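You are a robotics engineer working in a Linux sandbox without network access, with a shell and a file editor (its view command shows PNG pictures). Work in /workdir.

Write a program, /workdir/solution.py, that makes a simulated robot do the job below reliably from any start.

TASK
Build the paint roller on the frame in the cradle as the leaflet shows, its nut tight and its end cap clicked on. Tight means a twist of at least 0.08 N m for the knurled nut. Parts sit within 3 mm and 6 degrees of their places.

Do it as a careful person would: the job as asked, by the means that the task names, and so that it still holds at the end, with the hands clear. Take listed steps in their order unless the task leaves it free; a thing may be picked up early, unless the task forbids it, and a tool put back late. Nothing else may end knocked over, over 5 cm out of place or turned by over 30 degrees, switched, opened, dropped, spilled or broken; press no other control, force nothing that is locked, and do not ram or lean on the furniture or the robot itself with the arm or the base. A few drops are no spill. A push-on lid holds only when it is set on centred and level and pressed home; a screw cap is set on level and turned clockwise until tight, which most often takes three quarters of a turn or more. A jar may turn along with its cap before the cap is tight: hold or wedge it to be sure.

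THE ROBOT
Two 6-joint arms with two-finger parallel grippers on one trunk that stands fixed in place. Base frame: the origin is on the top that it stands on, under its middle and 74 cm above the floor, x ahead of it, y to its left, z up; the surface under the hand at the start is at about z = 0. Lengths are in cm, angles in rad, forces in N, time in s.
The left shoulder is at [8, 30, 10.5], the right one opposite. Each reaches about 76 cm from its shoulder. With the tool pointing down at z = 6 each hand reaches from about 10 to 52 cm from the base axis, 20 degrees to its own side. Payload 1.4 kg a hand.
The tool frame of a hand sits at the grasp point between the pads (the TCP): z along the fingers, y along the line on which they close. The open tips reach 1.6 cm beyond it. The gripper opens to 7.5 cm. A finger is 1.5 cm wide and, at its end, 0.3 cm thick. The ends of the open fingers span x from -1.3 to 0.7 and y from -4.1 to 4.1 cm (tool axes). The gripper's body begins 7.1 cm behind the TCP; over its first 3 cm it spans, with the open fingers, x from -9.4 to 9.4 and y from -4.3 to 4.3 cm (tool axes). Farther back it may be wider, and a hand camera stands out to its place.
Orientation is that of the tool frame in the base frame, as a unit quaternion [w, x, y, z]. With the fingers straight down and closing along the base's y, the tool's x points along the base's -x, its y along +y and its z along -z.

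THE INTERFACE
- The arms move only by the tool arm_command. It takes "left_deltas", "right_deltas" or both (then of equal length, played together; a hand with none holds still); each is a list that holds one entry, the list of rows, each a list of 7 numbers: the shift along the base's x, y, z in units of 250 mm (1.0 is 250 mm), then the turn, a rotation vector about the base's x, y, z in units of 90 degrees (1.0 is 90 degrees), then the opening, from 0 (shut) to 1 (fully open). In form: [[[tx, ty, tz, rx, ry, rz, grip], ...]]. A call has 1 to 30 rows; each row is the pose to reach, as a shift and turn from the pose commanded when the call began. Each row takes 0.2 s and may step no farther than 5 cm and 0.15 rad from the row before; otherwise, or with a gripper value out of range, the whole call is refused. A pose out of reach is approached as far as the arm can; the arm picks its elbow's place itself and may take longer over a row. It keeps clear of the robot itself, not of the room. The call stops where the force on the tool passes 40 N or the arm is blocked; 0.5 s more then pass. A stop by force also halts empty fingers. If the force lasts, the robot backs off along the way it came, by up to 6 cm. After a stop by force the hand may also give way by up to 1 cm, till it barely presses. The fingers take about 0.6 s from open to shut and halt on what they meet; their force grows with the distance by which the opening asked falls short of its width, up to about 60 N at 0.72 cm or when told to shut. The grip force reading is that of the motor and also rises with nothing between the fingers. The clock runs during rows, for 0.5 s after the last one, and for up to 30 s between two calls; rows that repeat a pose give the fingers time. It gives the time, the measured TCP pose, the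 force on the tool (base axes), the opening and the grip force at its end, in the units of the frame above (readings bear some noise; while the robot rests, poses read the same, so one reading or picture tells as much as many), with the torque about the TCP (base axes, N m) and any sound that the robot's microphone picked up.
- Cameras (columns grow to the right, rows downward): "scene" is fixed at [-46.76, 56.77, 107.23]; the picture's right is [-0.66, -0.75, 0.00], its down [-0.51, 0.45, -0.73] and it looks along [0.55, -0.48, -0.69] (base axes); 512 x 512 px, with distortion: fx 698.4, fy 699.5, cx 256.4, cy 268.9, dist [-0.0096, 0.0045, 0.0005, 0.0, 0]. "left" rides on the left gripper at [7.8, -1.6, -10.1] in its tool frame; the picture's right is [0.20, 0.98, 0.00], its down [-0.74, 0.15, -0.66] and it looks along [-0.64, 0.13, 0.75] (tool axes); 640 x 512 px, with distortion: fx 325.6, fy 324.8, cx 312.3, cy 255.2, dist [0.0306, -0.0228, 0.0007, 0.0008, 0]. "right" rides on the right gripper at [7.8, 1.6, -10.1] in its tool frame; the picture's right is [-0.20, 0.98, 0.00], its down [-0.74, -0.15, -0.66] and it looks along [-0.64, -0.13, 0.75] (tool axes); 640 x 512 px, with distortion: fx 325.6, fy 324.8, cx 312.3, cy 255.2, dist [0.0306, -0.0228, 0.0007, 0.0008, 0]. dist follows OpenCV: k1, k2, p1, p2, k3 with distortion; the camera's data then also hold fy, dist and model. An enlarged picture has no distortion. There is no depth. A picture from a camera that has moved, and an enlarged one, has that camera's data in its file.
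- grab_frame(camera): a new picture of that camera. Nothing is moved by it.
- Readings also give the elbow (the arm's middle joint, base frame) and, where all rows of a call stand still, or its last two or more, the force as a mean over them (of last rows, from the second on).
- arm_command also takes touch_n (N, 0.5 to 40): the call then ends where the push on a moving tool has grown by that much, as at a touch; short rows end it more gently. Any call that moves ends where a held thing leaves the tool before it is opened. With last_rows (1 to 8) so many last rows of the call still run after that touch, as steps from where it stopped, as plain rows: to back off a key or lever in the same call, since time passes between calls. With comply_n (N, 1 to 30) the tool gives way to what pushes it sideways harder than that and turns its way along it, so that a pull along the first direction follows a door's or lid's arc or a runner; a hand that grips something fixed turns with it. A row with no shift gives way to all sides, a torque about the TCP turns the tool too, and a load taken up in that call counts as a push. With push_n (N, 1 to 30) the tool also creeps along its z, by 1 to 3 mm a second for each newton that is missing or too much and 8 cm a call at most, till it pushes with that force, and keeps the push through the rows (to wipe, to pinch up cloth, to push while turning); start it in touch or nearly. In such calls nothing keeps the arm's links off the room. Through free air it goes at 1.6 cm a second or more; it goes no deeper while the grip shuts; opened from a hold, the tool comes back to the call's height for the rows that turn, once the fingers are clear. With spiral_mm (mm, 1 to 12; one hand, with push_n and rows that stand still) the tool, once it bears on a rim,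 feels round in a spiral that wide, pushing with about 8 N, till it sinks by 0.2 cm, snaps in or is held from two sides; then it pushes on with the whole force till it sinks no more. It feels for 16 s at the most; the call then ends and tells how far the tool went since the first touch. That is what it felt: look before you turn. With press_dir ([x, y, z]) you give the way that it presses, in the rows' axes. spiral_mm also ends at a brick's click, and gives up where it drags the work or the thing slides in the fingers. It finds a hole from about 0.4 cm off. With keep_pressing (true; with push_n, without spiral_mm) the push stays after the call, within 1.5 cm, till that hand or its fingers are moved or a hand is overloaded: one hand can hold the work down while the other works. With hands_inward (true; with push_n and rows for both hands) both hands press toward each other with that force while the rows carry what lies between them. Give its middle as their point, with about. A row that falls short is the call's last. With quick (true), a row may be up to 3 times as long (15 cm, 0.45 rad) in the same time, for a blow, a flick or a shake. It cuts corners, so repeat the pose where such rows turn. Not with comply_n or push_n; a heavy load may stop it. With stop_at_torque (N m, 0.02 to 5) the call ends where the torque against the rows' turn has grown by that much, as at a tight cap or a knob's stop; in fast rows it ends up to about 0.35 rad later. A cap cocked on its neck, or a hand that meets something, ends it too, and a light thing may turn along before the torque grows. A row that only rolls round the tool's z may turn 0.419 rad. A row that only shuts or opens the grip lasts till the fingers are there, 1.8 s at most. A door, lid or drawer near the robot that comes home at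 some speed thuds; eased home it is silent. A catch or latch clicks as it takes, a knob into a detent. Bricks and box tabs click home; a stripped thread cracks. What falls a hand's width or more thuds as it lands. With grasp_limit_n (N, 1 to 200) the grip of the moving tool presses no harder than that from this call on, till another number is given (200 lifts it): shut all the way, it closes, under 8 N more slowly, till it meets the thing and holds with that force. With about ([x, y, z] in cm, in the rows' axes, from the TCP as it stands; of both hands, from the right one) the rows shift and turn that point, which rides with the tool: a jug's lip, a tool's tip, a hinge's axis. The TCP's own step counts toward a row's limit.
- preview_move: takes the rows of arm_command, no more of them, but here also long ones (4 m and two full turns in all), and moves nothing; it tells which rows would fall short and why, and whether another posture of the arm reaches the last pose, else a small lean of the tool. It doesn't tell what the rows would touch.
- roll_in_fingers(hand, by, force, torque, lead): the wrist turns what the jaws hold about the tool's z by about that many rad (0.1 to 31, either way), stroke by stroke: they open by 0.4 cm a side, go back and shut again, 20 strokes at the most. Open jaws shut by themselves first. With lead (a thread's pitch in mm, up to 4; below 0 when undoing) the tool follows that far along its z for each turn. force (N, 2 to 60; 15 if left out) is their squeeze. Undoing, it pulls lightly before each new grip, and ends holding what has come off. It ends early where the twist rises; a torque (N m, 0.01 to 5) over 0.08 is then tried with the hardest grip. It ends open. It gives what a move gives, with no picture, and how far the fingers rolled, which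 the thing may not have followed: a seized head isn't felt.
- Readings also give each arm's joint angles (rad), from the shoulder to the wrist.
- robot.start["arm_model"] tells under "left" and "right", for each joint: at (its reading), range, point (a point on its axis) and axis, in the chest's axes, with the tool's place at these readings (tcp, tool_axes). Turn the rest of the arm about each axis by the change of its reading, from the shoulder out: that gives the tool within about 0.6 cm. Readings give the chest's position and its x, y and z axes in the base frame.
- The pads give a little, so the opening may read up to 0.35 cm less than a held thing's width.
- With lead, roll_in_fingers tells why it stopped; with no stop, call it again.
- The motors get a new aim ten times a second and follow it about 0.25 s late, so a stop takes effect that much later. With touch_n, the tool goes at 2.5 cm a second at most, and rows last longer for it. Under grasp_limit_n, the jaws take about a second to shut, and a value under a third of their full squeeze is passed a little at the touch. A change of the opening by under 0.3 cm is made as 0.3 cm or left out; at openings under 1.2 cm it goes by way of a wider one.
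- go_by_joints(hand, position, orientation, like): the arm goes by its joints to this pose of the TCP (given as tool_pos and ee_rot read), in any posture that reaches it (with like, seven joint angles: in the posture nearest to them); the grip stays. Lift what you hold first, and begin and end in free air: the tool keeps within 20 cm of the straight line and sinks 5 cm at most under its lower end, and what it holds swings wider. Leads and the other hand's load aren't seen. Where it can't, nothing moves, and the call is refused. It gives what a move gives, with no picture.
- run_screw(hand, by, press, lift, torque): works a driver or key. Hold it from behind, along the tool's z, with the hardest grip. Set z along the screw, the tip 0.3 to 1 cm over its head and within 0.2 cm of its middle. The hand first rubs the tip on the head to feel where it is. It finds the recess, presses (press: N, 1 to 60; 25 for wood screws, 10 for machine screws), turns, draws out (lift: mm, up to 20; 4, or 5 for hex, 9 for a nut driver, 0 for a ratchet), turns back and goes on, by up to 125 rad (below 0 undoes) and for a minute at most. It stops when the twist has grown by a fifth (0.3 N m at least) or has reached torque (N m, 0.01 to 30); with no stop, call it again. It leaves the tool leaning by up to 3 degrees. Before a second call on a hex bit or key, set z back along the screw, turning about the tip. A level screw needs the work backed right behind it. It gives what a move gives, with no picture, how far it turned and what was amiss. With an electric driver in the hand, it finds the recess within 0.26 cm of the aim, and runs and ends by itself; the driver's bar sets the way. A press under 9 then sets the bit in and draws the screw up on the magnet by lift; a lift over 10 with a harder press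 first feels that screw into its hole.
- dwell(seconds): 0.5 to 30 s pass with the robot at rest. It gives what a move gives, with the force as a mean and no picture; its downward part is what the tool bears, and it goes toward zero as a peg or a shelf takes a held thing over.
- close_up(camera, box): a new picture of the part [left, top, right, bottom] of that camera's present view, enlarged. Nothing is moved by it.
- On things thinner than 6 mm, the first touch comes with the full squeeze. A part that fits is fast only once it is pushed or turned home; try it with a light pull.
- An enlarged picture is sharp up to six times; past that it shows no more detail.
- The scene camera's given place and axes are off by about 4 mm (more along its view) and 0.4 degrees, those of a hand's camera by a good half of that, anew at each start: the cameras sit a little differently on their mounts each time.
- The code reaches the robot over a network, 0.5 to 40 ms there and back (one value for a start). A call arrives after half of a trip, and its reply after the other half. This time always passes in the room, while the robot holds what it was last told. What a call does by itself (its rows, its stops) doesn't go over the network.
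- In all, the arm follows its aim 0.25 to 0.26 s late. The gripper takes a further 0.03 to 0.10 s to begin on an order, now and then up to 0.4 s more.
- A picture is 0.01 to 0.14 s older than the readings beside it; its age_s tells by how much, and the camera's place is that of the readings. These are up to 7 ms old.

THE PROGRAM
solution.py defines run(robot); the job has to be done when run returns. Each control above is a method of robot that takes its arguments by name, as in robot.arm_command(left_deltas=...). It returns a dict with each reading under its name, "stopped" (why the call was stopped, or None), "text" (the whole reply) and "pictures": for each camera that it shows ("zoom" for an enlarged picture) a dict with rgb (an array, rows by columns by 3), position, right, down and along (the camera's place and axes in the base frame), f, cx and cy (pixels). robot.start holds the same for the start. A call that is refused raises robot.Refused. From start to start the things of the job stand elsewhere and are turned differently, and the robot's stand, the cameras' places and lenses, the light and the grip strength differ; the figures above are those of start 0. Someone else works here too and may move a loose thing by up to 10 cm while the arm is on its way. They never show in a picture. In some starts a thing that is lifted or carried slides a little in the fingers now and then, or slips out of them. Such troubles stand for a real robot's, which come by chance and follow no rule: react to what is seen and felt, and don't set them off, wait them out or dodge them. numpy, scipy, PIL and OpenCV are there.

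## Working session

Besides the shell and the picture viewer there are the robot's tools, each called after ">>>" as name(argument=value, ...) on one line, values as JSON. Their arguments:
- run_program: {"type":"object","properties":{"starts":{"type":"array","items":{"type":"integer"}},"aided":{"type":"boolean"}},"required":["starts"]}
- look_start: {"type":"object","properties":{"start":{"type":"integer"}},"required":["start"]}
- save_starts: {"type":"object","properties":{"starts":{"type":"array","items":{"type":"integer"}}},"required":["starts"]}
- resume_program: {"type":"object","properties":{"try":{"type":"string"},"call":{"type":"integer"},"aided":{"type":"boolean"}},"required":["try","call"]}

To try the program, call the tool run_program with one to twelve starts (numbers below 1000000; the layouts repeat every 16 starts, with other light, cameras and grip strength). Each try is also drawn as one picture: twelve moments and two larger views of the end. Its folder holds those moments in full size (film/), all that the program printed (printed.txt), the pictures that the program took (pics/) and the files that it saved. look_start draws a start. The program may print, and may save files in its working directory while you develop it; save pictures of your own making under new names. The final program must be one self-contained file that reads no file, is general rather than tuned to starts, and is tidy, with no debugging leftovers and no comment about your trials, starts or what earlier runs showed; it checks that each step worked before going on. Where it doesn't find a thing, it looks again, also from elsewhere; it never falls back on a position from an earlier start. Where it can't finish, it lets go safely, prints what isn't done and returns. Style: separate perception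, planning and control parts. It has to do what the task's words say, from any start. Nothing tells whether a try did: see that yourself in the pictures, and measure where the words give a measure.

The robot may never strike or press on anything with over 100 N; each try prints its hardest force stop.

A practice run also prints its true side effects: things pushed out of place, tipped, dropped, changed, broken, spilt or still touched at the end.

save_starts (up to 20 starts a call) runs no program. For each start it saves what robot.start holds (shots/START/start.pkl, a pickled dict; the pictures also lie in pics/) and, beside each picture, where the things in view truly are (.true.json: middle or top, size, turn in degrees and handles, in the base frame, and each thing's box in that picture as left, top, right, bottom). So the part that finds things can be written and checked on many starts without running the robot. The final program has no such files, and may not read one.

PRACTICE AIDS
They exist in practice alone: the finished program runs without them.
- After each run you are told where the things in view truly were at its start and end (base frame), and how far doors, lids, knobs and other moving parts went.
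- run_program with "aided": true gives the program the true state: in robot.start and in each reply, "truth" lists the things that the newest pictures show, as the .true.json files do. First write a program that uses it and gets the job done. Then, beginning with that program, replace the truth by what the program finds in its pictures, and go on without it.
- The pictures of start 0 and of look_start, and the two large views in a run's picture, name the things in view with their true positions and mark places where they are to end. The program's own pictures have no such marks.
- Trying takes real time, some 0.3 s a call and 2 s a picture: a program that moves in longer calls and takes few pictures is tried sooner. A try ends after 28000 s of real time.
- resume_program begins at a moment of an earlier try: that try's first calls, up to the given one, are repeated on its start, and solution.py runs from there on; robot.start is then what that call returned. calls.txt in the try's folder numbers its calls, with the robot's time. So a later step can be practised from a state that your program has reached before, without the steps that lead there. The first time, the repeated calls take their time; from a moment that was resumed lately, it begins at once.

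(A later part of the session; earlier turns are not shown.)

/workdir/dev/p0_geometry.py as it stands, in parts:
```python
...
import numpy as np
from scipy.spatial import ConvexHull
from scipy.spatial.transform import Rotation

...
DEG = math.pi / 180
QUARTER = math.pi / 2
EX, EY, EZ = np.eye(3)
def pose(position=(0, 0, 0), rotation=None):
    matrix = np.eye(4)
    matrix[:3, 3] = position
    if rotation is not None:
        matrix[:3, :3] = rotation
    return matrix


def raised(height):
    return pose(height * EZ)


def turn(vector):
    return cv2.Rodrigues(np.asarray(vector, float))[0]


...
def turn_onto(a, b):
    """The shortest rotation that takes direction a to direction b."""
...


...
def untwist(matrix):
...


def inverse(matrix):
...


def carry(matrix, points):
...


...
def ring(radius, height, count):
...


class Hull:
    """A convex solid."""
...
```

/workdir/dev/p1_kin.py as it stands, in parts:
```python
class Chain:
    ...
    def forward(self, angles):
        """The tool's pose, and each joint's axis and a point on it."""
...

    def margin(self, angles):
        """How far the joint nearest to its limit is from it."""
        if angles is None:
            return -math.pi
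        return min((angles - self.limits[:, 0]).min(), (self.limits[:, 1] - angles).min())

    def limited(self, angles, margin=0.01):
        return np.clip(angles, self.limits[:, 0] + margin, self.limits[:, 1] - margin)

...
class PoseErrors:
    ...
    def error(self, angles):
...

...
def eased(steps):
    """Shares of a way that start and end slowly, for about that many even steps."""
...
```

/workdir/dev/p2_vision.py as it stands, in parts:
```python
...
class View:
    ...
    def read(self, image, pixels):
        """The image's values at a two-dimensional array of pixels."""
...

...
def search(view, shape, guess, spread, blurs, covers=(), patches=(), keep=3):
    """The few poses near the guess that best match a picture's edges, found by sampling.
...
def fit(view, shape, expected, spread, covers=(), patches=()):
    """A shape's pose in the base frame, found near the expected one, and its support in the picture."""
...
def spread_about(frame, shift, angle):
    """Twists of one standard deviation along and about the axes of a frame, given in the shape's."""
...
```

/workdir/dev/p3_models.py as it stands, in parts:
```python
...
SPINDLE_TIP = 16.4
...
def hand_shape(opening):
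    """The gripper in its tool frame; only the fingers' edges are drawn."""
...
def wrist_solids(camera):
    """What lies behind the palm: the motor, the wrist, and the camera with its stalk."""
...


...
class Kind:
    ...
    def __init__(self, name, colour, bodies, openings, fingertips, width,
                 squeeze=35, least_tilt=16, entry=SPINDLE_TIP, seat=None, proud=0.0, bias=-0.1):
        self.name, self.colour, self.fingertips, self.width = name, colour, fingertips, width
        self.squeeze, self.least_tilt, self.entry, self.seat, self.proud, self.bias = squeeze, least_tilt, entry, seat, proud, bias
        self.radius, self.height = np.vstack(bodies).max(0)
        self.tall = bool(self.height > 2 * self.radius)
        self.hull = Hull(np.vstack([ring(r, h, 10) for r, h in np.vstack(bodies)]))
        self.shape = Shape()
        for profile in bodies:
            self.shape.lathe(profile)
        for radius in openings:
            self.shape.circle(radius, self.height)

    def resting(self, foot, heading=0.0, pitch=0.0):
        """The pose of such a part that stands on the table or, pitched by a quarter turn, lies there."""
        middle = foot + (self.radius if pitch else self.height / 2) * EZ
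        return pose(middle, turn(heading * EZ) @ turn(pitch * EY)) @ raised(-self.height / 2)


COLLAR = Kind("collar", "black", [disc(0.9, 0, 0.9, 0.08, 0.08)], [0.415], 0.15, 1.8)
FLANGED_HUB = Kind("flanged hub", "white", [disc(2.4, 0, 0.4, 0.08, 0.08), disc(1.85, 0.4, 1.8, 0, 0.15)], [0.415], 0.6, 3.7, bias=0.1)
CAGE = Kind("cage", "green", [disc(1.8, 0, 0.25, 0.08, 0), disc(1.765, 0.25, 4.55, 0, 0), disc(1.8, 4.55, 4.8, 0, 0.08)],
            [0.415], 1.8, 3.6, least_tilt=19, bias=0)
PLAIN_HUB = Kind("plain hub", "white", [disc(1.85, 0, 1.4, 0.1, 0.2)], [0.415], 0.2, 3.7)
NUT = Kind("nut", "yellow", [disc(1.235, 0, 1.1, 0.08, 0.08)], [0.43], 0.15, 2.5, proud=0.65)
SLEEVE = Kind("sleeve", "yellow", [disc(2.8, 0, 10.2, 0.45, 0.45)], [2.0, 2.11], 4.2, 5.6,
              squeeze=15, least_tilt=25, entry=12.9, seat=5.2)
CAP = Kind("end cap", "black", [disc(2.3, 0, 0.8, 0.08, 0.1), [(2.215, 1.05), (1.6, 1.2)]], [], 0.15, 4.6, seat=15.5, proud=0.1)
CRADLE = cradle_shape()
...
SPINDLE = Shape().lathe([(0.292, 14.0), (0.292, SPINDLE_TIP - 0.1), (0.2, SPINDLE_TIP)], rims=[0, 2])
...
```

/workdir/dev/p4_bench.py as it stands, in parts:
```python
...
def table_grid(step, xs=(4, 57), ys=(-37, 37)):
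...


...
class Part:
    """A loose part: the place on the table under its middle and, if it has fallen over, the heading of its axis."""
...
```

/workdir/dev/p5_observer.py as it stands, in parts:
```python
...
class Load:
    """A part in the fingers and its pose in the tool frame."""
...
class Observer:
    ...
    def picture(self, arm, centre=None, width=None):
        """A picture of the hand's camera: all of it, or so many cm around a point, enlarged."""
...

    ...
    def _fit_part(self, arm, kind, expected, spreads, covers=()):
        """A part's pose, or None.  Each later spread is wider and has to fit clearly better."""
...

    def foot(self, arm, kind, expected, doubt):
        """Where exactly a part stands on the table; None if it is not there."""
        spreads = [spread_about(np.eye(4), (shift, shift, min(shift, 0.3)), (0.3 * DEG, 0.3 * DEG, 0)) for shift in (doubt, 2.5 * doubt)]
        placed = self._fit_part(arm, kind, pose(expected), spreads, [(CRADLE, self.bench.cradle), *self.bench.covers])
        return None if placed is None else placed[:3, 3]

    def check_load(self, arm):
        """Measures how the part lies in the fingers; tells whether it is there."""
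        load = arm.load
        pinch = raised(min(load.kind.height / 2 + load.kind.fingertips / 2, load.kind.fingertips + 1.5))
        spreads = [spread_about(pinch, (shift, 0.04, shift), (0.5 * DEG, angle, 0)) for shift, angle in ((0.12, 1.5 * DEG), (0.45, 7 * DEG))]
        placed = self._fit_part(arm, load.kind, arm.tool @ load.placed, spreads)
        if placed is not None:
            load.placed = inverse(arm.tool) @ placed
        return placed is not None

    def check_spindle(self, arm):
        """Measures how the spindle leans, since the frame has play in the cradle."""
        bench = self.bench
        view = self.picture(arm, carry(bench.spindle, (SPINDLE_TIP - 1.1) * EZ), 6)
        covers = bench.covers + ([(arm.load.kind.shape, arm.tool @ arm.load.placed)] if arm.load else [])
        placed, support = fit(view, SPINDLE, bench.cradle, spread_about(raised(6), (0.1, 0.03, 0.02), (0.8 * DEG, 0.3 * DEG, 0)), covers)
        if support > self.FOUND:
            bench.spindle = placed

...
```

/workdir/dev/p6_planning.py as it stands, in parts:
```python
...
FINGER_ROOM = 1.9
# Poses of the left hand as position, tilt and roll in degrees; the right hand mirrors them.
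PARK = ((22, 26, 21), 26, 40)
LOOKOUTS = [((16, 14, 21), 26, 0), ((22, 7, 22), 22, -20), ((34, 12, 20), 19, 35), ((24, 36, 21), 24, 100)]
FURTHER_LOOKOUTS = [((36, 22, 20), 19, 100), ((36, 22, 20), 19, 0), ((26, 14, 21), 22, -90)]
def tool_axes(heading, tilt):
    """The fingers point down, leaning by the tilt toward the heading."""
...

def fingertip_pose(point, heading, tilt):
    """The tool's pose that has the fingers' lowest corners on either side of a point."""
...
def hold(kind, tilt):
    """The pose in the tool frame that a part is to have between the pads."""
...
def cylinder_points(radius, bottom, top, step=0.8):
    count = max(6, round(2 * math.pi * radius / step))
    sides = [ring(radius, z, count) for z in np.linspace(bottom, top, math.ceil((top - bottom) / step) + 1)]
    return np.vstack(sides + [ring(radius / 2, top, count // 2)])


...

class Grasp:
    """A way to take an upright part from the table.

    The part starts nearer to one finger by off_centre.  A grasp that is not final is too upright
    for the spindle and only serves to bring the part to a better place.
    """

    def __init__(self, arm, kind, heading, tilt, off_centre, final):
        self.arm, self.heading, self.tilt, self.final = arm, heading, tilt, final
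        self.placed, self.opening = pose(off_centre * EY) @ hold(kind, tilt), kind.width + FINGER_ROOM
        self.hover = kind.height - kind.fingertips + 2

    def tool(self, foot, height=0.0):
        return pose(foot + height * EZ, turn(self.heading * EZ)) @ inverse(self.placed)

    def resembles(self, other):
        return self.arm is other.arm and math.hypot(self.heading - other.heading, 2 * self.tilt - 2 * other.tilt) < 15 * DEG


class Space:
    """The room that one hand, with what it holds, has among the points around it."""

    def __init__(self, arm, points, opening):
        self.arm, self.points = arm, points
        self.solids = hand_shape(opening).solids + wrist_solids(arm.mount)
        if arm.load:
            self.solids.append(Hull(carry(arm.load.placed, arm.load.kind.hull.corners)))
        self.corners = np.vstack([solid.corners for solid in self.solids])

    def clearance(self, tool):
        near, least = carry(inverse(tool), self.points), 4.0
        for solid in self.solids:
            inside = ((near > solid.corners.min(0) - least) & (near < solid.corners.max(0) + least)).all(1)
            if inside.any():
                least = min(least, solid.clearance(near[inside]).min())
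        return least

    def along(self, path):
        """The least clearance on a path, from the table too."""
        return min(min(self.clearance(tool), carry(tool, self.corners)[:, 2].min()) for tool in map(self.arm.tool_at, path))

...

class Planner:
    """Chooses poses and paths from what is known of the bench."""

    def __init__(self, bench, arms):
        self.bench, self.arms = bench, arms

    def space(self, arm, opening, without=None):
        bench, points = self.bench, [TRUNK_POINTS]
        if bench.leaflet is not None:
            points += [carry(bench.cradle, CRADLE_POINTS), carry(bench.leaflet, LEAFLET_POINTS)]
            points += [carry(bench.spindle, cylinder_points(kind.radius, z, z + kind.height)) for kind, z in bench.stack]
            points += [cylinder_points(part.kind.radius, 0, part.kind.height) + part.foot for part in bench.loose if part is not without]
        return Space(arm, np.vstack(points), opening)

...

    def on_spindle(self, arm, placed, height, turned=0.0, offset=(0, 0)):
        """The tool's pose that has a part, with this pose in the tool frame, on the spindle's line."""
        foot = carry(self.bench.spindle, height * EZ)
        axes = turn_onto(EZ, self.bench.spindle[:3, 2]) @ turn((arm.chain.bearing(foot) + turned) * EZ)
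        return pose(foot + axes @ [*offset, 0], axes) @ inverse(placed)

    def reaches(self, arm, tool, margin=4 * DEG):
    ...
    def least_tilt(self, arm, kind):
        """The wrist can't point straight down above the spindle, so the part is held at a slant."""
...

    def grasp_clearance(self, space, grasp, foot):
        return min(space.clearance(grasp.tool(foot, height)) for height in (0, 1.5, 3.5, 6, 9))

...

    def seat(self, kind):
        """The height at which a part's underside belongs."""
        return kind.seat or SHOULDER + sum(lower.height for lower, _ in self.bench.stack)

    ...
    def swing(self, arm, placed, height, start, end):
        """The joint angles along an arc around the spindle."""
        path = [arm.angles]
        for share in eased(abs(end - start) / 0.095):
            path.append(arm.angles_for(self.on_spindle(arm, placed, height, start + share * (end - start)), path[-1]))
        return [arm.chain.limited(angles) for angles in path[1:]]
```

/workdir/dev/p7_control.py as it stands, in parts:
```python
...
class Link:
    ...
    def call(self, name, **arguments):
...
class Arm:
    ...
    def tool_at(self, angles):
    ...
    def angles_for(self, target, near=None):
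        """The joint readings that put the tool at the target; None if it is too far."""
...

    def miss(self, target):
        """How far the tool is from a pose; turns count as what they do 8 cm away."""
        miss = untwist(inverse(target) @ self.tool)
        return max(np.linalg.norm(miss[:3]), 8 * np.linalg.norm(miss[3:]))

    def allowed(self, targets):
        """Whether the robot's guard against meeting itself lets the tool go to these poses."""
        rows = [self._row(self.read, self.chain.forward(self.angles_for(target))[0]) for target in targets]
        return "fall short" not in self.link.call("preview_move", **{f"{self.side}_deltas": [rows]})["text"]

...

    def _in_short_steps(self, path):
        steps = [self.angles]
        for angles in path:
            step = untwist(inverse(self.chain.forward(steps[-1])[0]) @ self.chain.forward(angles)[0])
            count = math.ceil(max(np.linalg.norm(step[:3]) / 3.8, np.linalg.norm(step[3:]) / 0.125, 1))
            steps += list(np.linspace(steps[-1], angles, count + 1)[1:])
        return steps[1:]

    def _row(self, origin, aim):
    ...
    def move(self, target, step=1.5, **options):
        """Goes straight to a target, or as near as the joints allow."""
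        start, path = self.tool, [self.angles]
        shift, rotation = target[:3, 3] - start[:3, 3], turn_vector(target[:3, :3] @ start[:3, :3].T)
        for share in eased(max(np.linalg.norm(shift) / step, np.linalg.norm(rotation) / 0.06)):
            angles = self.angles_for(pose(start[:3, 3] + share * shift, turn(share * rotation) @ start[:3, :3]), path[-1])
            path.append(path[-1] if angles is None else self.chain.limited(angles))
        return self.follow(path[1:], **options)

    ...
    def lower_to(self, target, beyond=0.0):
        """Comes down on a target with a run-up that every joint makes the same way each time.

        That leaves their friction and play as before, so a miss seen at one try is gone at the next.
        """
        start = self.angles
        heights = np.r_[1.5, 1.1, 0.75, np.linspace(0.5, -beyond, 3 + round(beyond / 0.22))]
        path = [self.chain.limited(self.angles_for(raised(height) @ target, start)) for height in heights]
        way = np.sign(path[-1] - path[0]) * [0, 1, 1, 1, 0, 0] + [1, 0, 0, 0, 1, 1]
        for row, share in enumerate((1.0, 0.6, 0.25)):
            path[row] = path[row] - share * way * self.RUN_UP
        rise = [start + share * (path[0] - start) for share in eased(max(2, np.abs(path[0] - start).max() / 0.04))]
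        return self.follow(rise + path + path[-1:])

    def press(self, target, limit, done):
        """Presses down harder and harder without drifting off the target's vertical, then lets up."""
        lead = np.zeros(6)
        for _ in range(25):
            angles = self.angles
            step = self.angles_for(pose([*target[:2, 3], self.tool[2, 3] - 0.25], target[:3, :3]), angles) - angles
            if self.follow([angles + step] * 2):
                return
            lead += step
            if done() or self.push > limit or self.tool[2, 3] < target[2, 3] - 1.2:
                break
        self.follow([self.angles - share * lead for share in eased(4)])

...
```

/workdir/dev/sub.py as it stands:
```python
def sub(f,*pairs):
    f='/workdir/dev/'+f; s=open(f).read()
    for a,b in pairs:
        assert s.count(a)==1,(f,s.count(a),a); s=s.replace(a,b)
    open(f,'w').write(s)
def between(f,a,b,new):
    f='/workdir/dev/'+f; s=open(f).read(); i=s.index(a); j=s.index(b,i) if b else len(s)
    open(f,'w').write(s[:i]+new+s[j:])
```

```bash
cd /workdir && cat > /tmp/e1.py <<'EOF'
import sys; sys.path.insert(0,'/workdir/dev')
from sub import *
sub('p0_geometry.py',("from scipy.spatial import ConvexHull\n","from scipy.optimize import lsq_linear\nfrom scipy.spatial import ConvexHull\n"))
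sub('p1_kin.py',
('''    def margin(self, angles):''','''    def nearest(self, target, near, margin):
        """The joint angles within the limits that come nearest to a tool pose; its place counts most."""
        angles, weights = self.limited(near, margin), np.r_[1.0, 1.0, 1.0, 3.0, 3.0, 3.0]
        for _ in range(20):
            tool, jacobian = self.jacobian(angles)
            room = np.clip((self.limits + [margin, -margin]).T - angles, -0.3, 0.3)
            step = lsq_linear(weights[:, None] * jacobian, weights * untwist(inverse(tool) @ target), room, "bvls").x
            angles = angles + step
            if np.abs(step).max() < 1e-4:
                break
        return angles

    def margin(self, angles):'''),
("def limited(self, angles, margin=0.01):","def limited(self, angles, margin):"))
sub('p3_models.py',
('''        middle = foot + (self.radius if pitch else self.height / 2) * EZ
''','''        middle = foot + (self.radius * abs(math.sin(pitch)) + self.height / 2 * abs(math.cos(pitch))) * EZ
'''),
("proud=0.0, bias=-0.1):","proud=0.0, bias=-0.05):"),("0.6, 3.7, bias=0.1)","0.6, 3.7, bias=0.02)"),
("0.15, 2.5, proud=0.65)","0.15, 2.5, proud=0.65, bias=-0.12)"),("seat=15.5, proud=0.1)","seat=15.5, proud=0.1, bias=-0.13)"),("least_tilt=19, bias=0)","least_tilt=19)"))
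between('p5_observer.py','    def foot(self','    def check_load','''    def locate(self, arm, part, doubt):
        """The part as it exactly stands or lies on the table; None if it is not there."""
        site, swing = inverse(part.placed) @ pose(part.foot), 0 if part.lying is None else 15 * DEG
        spreads = [spread_about(site, (shift, shift, min(shift, 0.3)), (0.3 * DEG, 0.3 * DEG, swing * shift)) for shift in (doubt, 2.5 * doubt)]
        placed = self._fit_part(arm, part.kind, part.placed, spreads, [(CRADLE, self.bench.cradle), *self.bench.covers])
        if placed is None:
            return None
        return Part(part.kind, (placed @ site)[:3, 3], None if part.lying is None else math.atan2(placed[1, 2], placed[0, 2]))

''')
between('p5_observer.py','    def check_spindle',None,'''    def check_spindle(self, arm, kind, placed):
        """Measures how the spindle leans, since the frame has play in the cradle; a part may hide some of it."""
        bench = self.bench
        view = self.picture(arm, carry(bench.spindle, (SPINDLE_TIP - 1.1) * EZ), 6)
        spread = spread_about(raised(6), (0.1, 0.03, 0.02), (0.8 * DEG, 0.3 * DEG, 0))
        spindle, support = fit(view, SPINDLE, bench.cradle, spread, [*bench.covers, (kind.shape, placed)])
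        if support > self.FOUND:
            bench.spindle = spindle

    def height_on_spindle(self, arm, kind, expected):
        """How high a part sits on the spindle, if that is near the expected height; else None."""
        if expected + kind.height < SPINDLE_TIP - 0.5:
            self.check_spindle(arm, kind, self.bench.spindle @ raised(expected))
        spindle, spreads = self.bench.spindle, [spread_about(np.eye(4), (0.06, 0.06, 0.3), (DEG, DEG, 0))]
        placed = self._fit_part(arm, kind, spindle @ raised(expected), spreads, [*self.bench.covers, (SPINDLE, spindle)])
        return None if placed is None else placed[2, 3]
''')
# ---- planning
sub('p6_planning.py',
('''PARK = ((22, 26, 21), 26, 40)
LOOKOUTS = [((16, 14, 21), 26, 0),''','''PARK = ((23, 39, 21), 26, 0)
LOOKOUTS = [((22, 26, 21), 26, 40), ((16, 14, 21), 26, 0),'''))
between('p6_planning.py','class Grasp:','class Planner:','''class Grasp:
    """A way to take a part from the table.

    The part starts nearer to one finger by off_centre.  A grasp that is not final does not suit the
    spindle and only serves to stand the part up or to bring it to a better place.
    """

    def __init__(self, arm, part, heading, tilt, off_centre=0.0, final=False):
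        kind = part.kind
        self.arm, self.heading, self.tilt, self.final = arm, heading, tilt, final
        self.opening = kind.width + FINGER_ROOM
        if part.lying is None:
            self.from_foot = inverse(pose(off_centre * EY) @ hold(kind, tilt))
            self.away, self.hover = EZ, kind.height - kind.fingertips + 2
        else:
            self.from_foot = fingertip_pose((kind.radius - 1.1) * EZ, 0, tilt)
            self.away, self.hover = -self.from_foot[:3, 2], kind.height + 1

    def _heading_at(self, part):
        return self.heading + (0 if part.lying is None else math.remainder(part.lying - self.heading, math.pi))

    def tool(self, part, distance=0.0):
        """The tool's pose at the part, or so far back on its way there."""
        return pose(part.foot, turn(self._heading_at(part) * EZ)) @ pose(distance * self.away) @ self.from_foot

    def load(self, part, tool):
        """What the hand holds once it has closed at this pose."""
        placed = inverse(tool) @ part.kind.resting(part.foot, self._heading_at(part), 0 if part.lying is None else QUARTER)
        placed = pose(rotation=turn_onto(placed[:3, 1], EY)) @ placed
        placed[1, 3] = 0
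        return Load(part.kind, placed)

    def resembles(self, other):
        return self.arm is other.arm and math.hypot(self.heading - other.heading, 2 * self.tilt - 2 * other.tilt) < 15 * DEG


class Space:
    """The room that one hand, with what it holds, has among the points around it and over the table."""

    CRUISING_HEIGHTS = (0, 14, 18, 22, 26, 30)

    def __init__(self, arm, points, opening):
        self.arm, self.points = arm, points
        self.solids = hand_shape(opening).solids + wrist_solids(arm.mount)
        self.corners = np.vstack([solid.corners for solid in self.solids])
        self.back = self.corners[self.corners[:, 2] < -2]
        if arm.load:
            self.solids.append(Hull(carry(arm.load.placed, arm.load.kind.hull.corners)))
            self.corners = np.vstack([self.corners, self.solids[-1].corners])

    def clearance(self, tool):
        """The least gap, up to 4 cm; that between the table and the fingers' ends or their load does not count."""
        near, least = carry(inverse(tool), self.points), min(4.0, carry(tool, self.back)[:, 2].min())
        for solid in self.solids:
            inside = ((near > solid.corners.min(0) - least) & (near < solid.corners.max(0) + least)).all(1)
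            if inside.any():
                least = min(least, solid.clearance(near[inside]).min())
        return least

    def gaps(self, path):
        return np.array([min(self.clearance(tool), carry(tool, self.corners)[:, 2].min()) for tool in map(self.arm.tool_at, path)])

    def routes(self, goal):
        """Free paths of joint angles from where the arm is, up, across and down to the goal; the best first."""
        start, found = self.arm.angles, []
        columns, least = [self._column(angles) for angles in (start, goal)], min(0.4, *self.gaps([start, goal]) - 0.2)
        for height in self.CRUISING_HEIGHTS:
            up, down = ([angles for z, angles in column if z <= height] for column in columns)
            path = self._leg(up) + self._leg(np.linspace(up[-1], down[-1], 7)) + self._leg(down[::-1]) or [goal]
            gaps = self.gaps(path)
            if gaps.min() > least:
                found.append(((np.maximum(2.5 - gaps, 0) ** 2).sum() + 0.03 * len(path), path))
        return [path for _, path in sorted(found, key=lambda entry: entry[0])]

    def _column(self, angles):
        """Heights and joint angles straight above a posture, which itself counts as height 0."""
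        tool, column = self.arm.tool_at(angles), [(0, angles)]
        for z in range(2 * math.ceil(tool[2, 3] / 2 + 0.25), self.CRUISING_HEIGHTS[-1] + 1, 2):
            column.append((z, self.arm.angles_toward(raised(z - tool[2, 3]) @ tool, column[-1][1], 3 * DEG)))
        return column

    def _leg(self, stops):
        """Even steps through joint angles, slower at both ends."""
        tools = [self.arm.chain.forward(angles)[0] for angles in stops]
        moves = np.reshape([untwist(inverse(a) @ b) for a, b in zip(tools, tools[1:])], (-1, 2, 3))
        marks = np.r_[0, np.cumsum((np.linalg.norm(moves, axis=2) / [2.5, 0.085]).max(1))]
        if marks[-1] < 0.02:
            return []
        return list(np.transpose([np.interp(marks[-1] * eased(marks[-1]), marks, joint) for joint in np.transpose(stops)]))


''')
sub('p6_planning.py',
("points += [cylinder_points(part.kind.radius, 0, part.kind.height) + part.foot for part in bench.loose if part is not without]",
 "points += [carry(part.placed, cylinder_points(part.kind.radius, 0, part.kind.height)) for part in bench.loose if part is not without]"),
("sides + [ring(radius / 2, top, count // 2)])","sides + [ring(radius / 2, z, count // 2) for z in (bottom, top)])"),
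('''    def on_spindle(self''','''    def spindle_lookout(self, arm, aside):
        heading = arm.chain.bearing(self.bench.spindle[:3, 3]) + aside
        return pose(carry(self.bench.spindle, 20 * EZ) - turn(heading * EZ) @ (4 * EX), tool_axes(heading, 22 * DEG))

    def on_spindle(self'''),
("            path.append(arm.angles_for(self.on_spindle(arm, placed, height, start + share * (end - start)), path[-1]))\n        return [arm.chain.limited(angles) for angles in path[1:]]",
 "            path.append(arm.angles_toward(self.on_spindle(arm, placed, height, start + share * (end - start)), path[-1]))\n        return path[1:]"))
between('p6_planning.py','    def grasp_clearance','    def seat(','''    def grasp_clearance(self, space, grasp, part):
        return min(space.clearance(grasp.tool(part, distance)) for distance in (0, 1.5, 3.5, 6, 9))

    def grasps(self, part, tried):
        """The ways to take a part, the best first; the costly checks are made only when their turn comes."""
        queue, spaces = [], {}
        for arm in (arm for arm in self.arms if arm.sign * part.foot[1] > -11):
            spaces[arm] = self.space(arm, part.kind.width + FINGER_ROOM, part)
            for cost, grasp in (self._upright_grasps if part.lying is None else self._lying_grasps)(arm, part):
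                cost += 0.04 * max(0, -arm.sign * part.foot[1]) + 0.5 * sum(map(grasp.resembles, tried))
                queue.append((cost, len(queue), False, grasp))
        heapq.heapify(queue)
        while queue:
            cost, number, checked, grasp = heapq.heappop(queue)
            if checked:
                yield grasp
                continue
            clearance = self.grasp_clearance(spaces[grasp.arm], grasp, part)
            if clearance > 0.25 and self.reaches(grasp.arm, grasp.tool(part)) and self.reaches(grasp.arm, grasp.tool(part, grasp.hover), -10 * DEG):
                heapq.heappush(queue, (cost + max(0, 1.2 - clearance) + 0.4 * max(0, 2.5 - clearance), number, True, grasp))

    def _upright_grasps(self, arm, part):
        least, bearing = self.least_tilt(arm, part.kind), arm.chain.bearing(part.foot)
        for extra, aside, off_centre in itertools.product(np.array([0, 5, 10, 15, -10, -20, -30]) * DEG, np.arange(-105, 106, 7.5) * DEG,
                                                          (0,) if part.kind.tall else (0, -0.45, 0.45)):
            cost = 0.35 * abs(aside) + 0.8 * abs(off_centre) + (4 * extra if extra >= 0 else 1.3 - extra / 2)
            yield cost, Grasp(arm, part, bearing + aside, least + extra, off_centre, extra >= 0)

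    def _lying_grasps(self, arm, part):
        """A steep slant lets the hand stand the part up; else it is first laid down in a better way."""
        bearing = arm.chain.bearing(part.foot)
        for end, tilt in itertools.product((0, math.pi), np.array([50, 42, -35, 30, 15, 0, -15]) * DEG):
            aside = math.remainder(part.lying + end - bearing, 2 * math.pi)
            yield 0.35 * abs(aside) + 2 * (abs(tilt) < 33 * DEG), Grasp(arm, part, bearing + aside, tilt)

    def free_spots(self, arm):
        """Where the held part may go, in easy reach, far from all else and upright if it can be, and the tool's pose there."""
        kind, space = arm.load.kind, self.space(arm, arm.opening + FINGER_ROOM)
        spots = table_grid(2.0, (24, 41), (8, 29)) * [1, arm.sign, 1]
        room = np.linalg.norm(spots[:, None, :2] - space.points[:, :2], axis=2).min(1)
        pitches = (0, 2, 1, -1) if kind.tall else (0,)
        for pitch, spot, aside in itertools.product(pitches, spots[np.argsort(-room)[:40]], np.array([0, -45, 45, -90, 90]) * DEG):
            heading = arm.chain.bearing(spot) + aside
            tool = kind.resting(spot, heading, pitch * QUARTER) @ inverse(arm.load.placed)
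            if tool[2, 2] < -0.45 and space.clearance(tool) > 0.8 and all(self.reaches(arm, raised(z) @ tool) for z in (0, 2)):
                yield Part(kind, spot, heading if pitch % 2 else None), tool

''')
# ---- control
sub('p7_control.py',
('''    def miss(self, target):''','''    def angles_toward(self, target, near=None, margin=0.01):
        """The same within the joints' limits: at these the tool keeps its place and leans."""
        angles = self.angles_for(target, near)
        if self.chain.margin(angles) >= margin:
            return angles
        angles = next(guess for guess in (near, angles, self.angles) if guess is not None)
        for _ in range(2):
            angles = self.chain.nearest(target @ inverse(self.errors.error(angles)), angles, margin)
        return angles

    def miss(self, target):'''),
('''            angles = self.angles_for(pose(start[:3, 3] + share * shift, turn(share * rotation) @ start[:3, :3]), path[-1])
            path.append(path[-1] if angles is None else self.chain.limited(angles))
''','''            path.append(self.angles_toward(pose(start[:3, 3] + share * shift, turn(share * rotation) @ start[:3, :3]), path[-1]))
'''),
("path = [self.chain.limited(self.angles_for(raised(height) @ target, start)) for height in heights]","path = [self.angles_toward(raised(height) @ target, start) for height in heights]"),
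("step = self.angles_for(pose([*target[:2, 3]","step = self.angles_toward(pose([*target[:2, 3]"))
between('p7_control.py','    def allowed(','    def _in_short_steps','''    def allowed(self, path):
        """Whether the robot's guard against meeting itself lets the arm go through these joint angles."""
        rows = [self._row(self.read, self.chain.forward(angles)[0]) for angles in path[::-(1 + len(path) // 16)][::-1]]
        return "fall short" not in self.link.call("preview_move", **{f"{self.side}_deltas": [rows]})["text"]

    def follow(self, path, **options):
        """Moves through joint angles, leading each joint by what it would stick; returns why it stopped, if so."""
        while path:
            path = self._in_short_steps(path)
            origin, before, wound, rows = self.chain.forward(self.angles)[0], self.angles, self.wound, []
            for angles in path[:30]:
                moving = np.abs(angles - before) > 0.04 * DEG
                wound = np.where(moving, np.sign(angles - before) * self.STICKING, wound)
                before = np.where(moving, angles, before)
                rows.append(self._row(origin, self.chain.forward(angles + wound - self.wound)[0]))
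            stopped = self.link.call("arm_command", **{f"{self.side}_deltas": [rows]}, **options)["stopped"]
            self.wound, path = np.zeros(6) if stopped else wound, path[30:]
            if stopped or np.abs(self.angles - before).max() > 12 * DEG:
                return stopped or "it fell short"
        return None

''')
EOF
python3 /tmp/e1.py && grep -n "limited" dev/p[0-9]*.py && sed -n 1,40p dev/dv.py | head -30
```

```text
dev/p1_kin.py:50:        angles, weights = self.limited(near, margin), np.r_[1.0, 1.0, 1.0, 3.0, 3.0, 3.0]
dev/p1_kin.py:66:    def limited(self, angles, margin):
dev/p8_job.py:46:        goal = arm.chain.limited(arm.angles_for(target), 3 * DEG)
import pickle,glob,json,time,os
import numpy as np, cv2
from PIL import Image
np.set_printoptions(precision=3,suppress=True,linewidth=170)
def load(*names):
    g={}
    src=''.join(open(f).read() for n in names for f in sorted(glob.glob(f'/workdir/dev/{n}*.py')))
    exec(compile(src,'lib','exec'),g); return g
def overlay(view,items,scale=2,crop=None,label=''):
    im=cv2.resize(view.rgb.clip(0,255).astype(np.uint8),None,fx=scale,fy=scale,interpolation=cv2.INTER_CUBIC)
    for px,col in items:
        for u,v in px: cv2.circle(im,(int(round(((u+.5)*scale-.5)*8)),int(round(((v+.5)*scale-.5)*8))),8,col,-1,cv2.LINE_AA,3)
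    if crop is not None: im=np.ascontiguousarray(im[int(crop[1]*scale):int(crop[3]*scale),int(crop[0]*scale):int(crop[2]*scale)])
    cv2.putText(im,label,(3,14),0,0.5,(255,0,255),1)
    return im
def sheet(ims,out,cols):
    w=max(i.shape[1] for i in ims); h=max(i.shape[0] for i in ims)
    m=np.zeros((h*((len(ims)+cols-1)//cols),w*cols,3),np.uint8)
    for k,i in enumerate(ims): m[k//cols*h:k//cols*h+i.shape[0],k%cols*w:k%cols*w+i.shape[1]]=i
    Image.fromarray(m).save(out)
def all_edges(L,shape,eye,step):
    h=shape.hides; shape.hides=lambda e,p,m: np.zeros(len(p),bool)
    P,T=shape.edges(eye,step); del shape.hides
    return P,T
def bundle(L,build,D,free,items,iters=5,reach=(3,2.5,2,2,2),sig=0.1,verbose=True):
    """items: dict(view,P,spread,covers,[arg]); refines dims D[free] and poses."""
    D=dict(D); D0=dict(D)
    for it in range(iters):
        cache={}
        def shapes(arg):
```

```bash
cd /workdir && ls runs/025_start0 | head -30; for s in 0 3 6; do echo start $s; sed -n '/===== tighten/,/TIGHT/p' runs/025_start$s/out.txt | grep -v "fit " | cut -c1-110 | tail -14; done
```

```text
calls.pkl
calls.txt
film
film.png
out.txt
pics
printed.txt
solution.py
state_105.pkl
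state_124.pkl
state_139.pkl
state_154.pkl
state_173.pkl
state_198.pkl
state_213.pkl
state_227.pkl
state_28.pkl
state_343.pkl
state_357.pkl
state_373.pkl
state_388.pkl
state_403.pkl
state_42.pkl
state_60.pkl
state_74.pkl
state_90.pkl
views.pkl
start 0
304  nut 2.37 -0.50 [([24.9, 0.8, 14.8], -138.0)]
306  release F [ 1.2  1.5 11.1] M 0.06
312  nut 2.39 2.40 [([24.9, 0.8, 14.6], 36.0)]
314  release F [-2.   2.6  6.2] M 0.04
319  nut 2.39 -0.40 [([24.9, 0.8, 14.6], 36.0)]
321  release F [ 0.5 -0.3 10.6] M 0.05
325  nut 2.37 0.00 [([24.9, 0.8, 14.6], 36.0)]
327  release F [-1.8  2.7  8.5] M 0.01
333  nut 2.39 1.20 [([24.9, 0.8, 14.6], 36.0)]
334   STOP stopped in row 23 (left hand): the torque grew by the amount asked; the commanded pose is 
334  release F [ 0.6 -0.3  0.8] M -0.14
338  nut 2.39 0.10 [([24.9, 0.7, 14.5], -111.0)]
341  release F [-0.8  2.8  0.1] M 0.29
343 TIGHT
start 3
335  nut 2.38 -0.20 [([24.9, 1.2, 14.7], 150.0)]
337  release F [-0.8 -2.5  0.3] M 0.07
341  nut 2.38 0.00 [([24.9, 1.2, 14.7], 150.0)]
343  release F [-2.9 -2.9  2.2] M 0.07
348  nut 2.35 5.50 [([24.8, 1.3, 14.6], -34.0)]
350  release F [-0.4  1.9 15.3] M 0.04
354  nut 2.38 5.20 [([24.8, 1.3, 14.6], -34.0)]
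356  release F [-0.8 -0.9  9.2] M 0.03
360  nut 2.32 2.70 [([24.8, 1.3, 14.6], -34.0)]
361   STOP stopped in row 26 (right hand): the torque grew by the amount asked; the commanded pose is
361  release F [1.2 1.7 3.9] M -0.10
365  nut 2.35 3.00 [([24.8, 1.1, 14.5], -64.0)]
368  release F [-0.9 -0.6  7.4] M 0.34
370 TIGHT
start 6
460  nut 2.35 3.90 [([24.8, 0.9, 14.5], 109.0)]
462  release F [ 0.5 -2.2  4.8] M 0.06
467  nut 2.40 -0.30 [([24.8, 0.9, 14.5], -84.0)]
468   STOP stopped in row 11 (right hand): the torque grew by the amount asked; the commanded pose is
468  release F [-1.3 -1.8 -0.6] M -0.09
472  nut 2.40 -0.70 [([24.8, 0.7, 14.5], -116.0)]
481  release F [0.5 0.5 1.5] M 0.04
484  nut 2.38 -0.20 [([24.8, 0.7, 14.5], -116.0)]
485   STOP stopped in row 5 (right hand): the torque grew by the amount asked; the commanded pose is 
485  release F [-1.8 -1.7 -0.9] M 0.00
489  nut 2.40 0.10 [([24.8, 0.8, 14.5], -176.0)]
497  release F [2.  3.4 3.9] M 0.42
498   SHORT ["right hand out of reach, approached as far as the arm can: row 1 (row 1: the arm can't take that
499 TIGHT
```

```bash
cd /workdir && cat > dev/n1.py <<'EOF'
import sys,pickle,glob,re
import numpy as np
for d in sorted(sum((glob.glob(f'/workdir/runs/{p}*') for p in sys.argv[1:]),[])):
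    try: t=open(d+'/out.txt').read()
    except: continue
    m=re.search(r'(\d+) ===== tighten',t); e=re.search(r'(\d+) TIGHT',t)
    if not m or not e: continue
    f=open(d+'/calls.pkl','rb'); C=[]
    try:
        while 1: C.append(pickle.load(f))
    except Exception: pass
    o=[]; side=None
    for name,k,r in C[int(m[1]):int(e[1])]:
        if name!='arm_command': continue
        side='left' if 'left_deltas' in k else 'right'; rows=k[side+'_deltas'][0]; w=r[side+'_width']; M=r[side+'_moment'][2]
        if w>3: continue
        a=rows[-1][5]*90
        o.append(('|%d' if 'grasp_limit_n' in k else 's%d*' if r['stopped'] else 's%d' if 'stop_at_torque' in k else '%d')%round(M*100))
    print(d[-11:],' '.join(o).replace(' s',':').replace(' |','|'))
EOF
python3 dev/n1.py 022 025; tail -c 1500 runs/025_start0/printed.txt
```

```text
022_start11 |0:2|-4:5|-2:2|-3:3|-8:4|0:4|-5:3|1:6|1:6|-4:2|0:1|-3:8|0:-6*|4 5 4 6 4 1 5 5 3 5|-3:5|-5:2|-1:6|2:-11*|-1 13 17 39
/022_start7 |-6:-6*|-2 6 5 5 3 3 4 8 7 7|-4:7:5|-1:7:4|2:5:3|-5:9:6|-5:5:7|-2:6:6|0:5:-1|-2:6:2|-3:5:2|-6:8:5|-7:6:5|-2:8:4|-5:4:5|-5:3:3|-9:4:8|4:-16*|-4 20 16 37
/025_start0 |-1:3:5|0:5:4|-4:6:-1|-4:6:3|-1:4:3|-3:2:4|-1:4:6|3:4:3|-6:6:1|-1:7:3|-3:3:7|-5:5:6|-2:7:4|-4:1:5|0:5:1|3:-14*|-2 14 18 29
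025_start10 |0:4|-5:3|-3:3|-7:2|2:3|1:6|-4:3|-3:3|-4:5|0:7|-5:4|-3:6|-5:7|-5:6|0:3|-5:6|-1:-14*|-3 18 30
/025_start3 |-1:-6*|-2 6 1 2 8 5 7 7 9 4|-3:-7*|-2 4 4 7 5 5 5 8 -1 6|-4:5:6|0:3:5|2:5:7|-7:7:5|-5:6:5|0:6:5|1:7:2|-7:7:6|-3:7:6|-4:7:5|-3:10:7|-2:4:7|-3:1:4|-3:6:3|-1:-10*|-1 15 19 34
/025_start5 |-3:3:5|-2:4:5|-2:3:5|-4:3:3|-4:5:-1|-9:-9*|-3 5 2 3 7 3 9 7 10 3|-2:6:6|-6:5:6|-4:4:8|1:3:2|0:8:5|-5:4:8|0:6:8|-4:6:5|0:3:6|-7:-8*|-9 15 17 21 39
/025_start6 |-4:-3*|-2 8 4 5 3 5 3 3 5 2|0:3:9|-4:-4*|-5 7 5 2 9 5 3 5 6 5|-6:4:4|-3:7:5|-6:-2*|-5 7 3 7 5 7 5 5 4 4|-1:6:4|0:4:7|1:3:6|-5:6:4|2:4:7|-5:4:3|-3:7:8|-4:3:2|-3:1*|-5 8 1 4 5 5 6 2 7 9|1:-3*|-6 1 4 9 4 -2 7 5 4 4|-2:-5*|1 7 9 8 5 6 7 8 8 7|-1:7:6|0:-9*|-6 5 5 8 7 1 0 4 2 4|-4:0*|-3 8 17 15 14 17 14 25 42
/025_start8 |-5:5:8|1:6:9|-2:6:3|-3:2:7|-1:9:5|0:3:2|-2:8:6|-1:8:5|0:2:7|-4:5:3|-4:7:5|-6:7:5|-7:10:5|-3:9:4|0:3:7|1:-13*|-6 15 19 42
/025_start9 |-4:-8*|-1 8 6 6 7 8 6 8 5 6|-3:4:7|1:5:6|-1:9:6|-5:6:4|-4:5:6|-5:4:6|-1:3:6|-1:6:5|-2:1:3|-2:6:8|-4:1:7|-3:5:4|-5:5:1|-1:6:6|-2:6:5|-7:-14*|-3 12 20 27
The paint roller is built.
```

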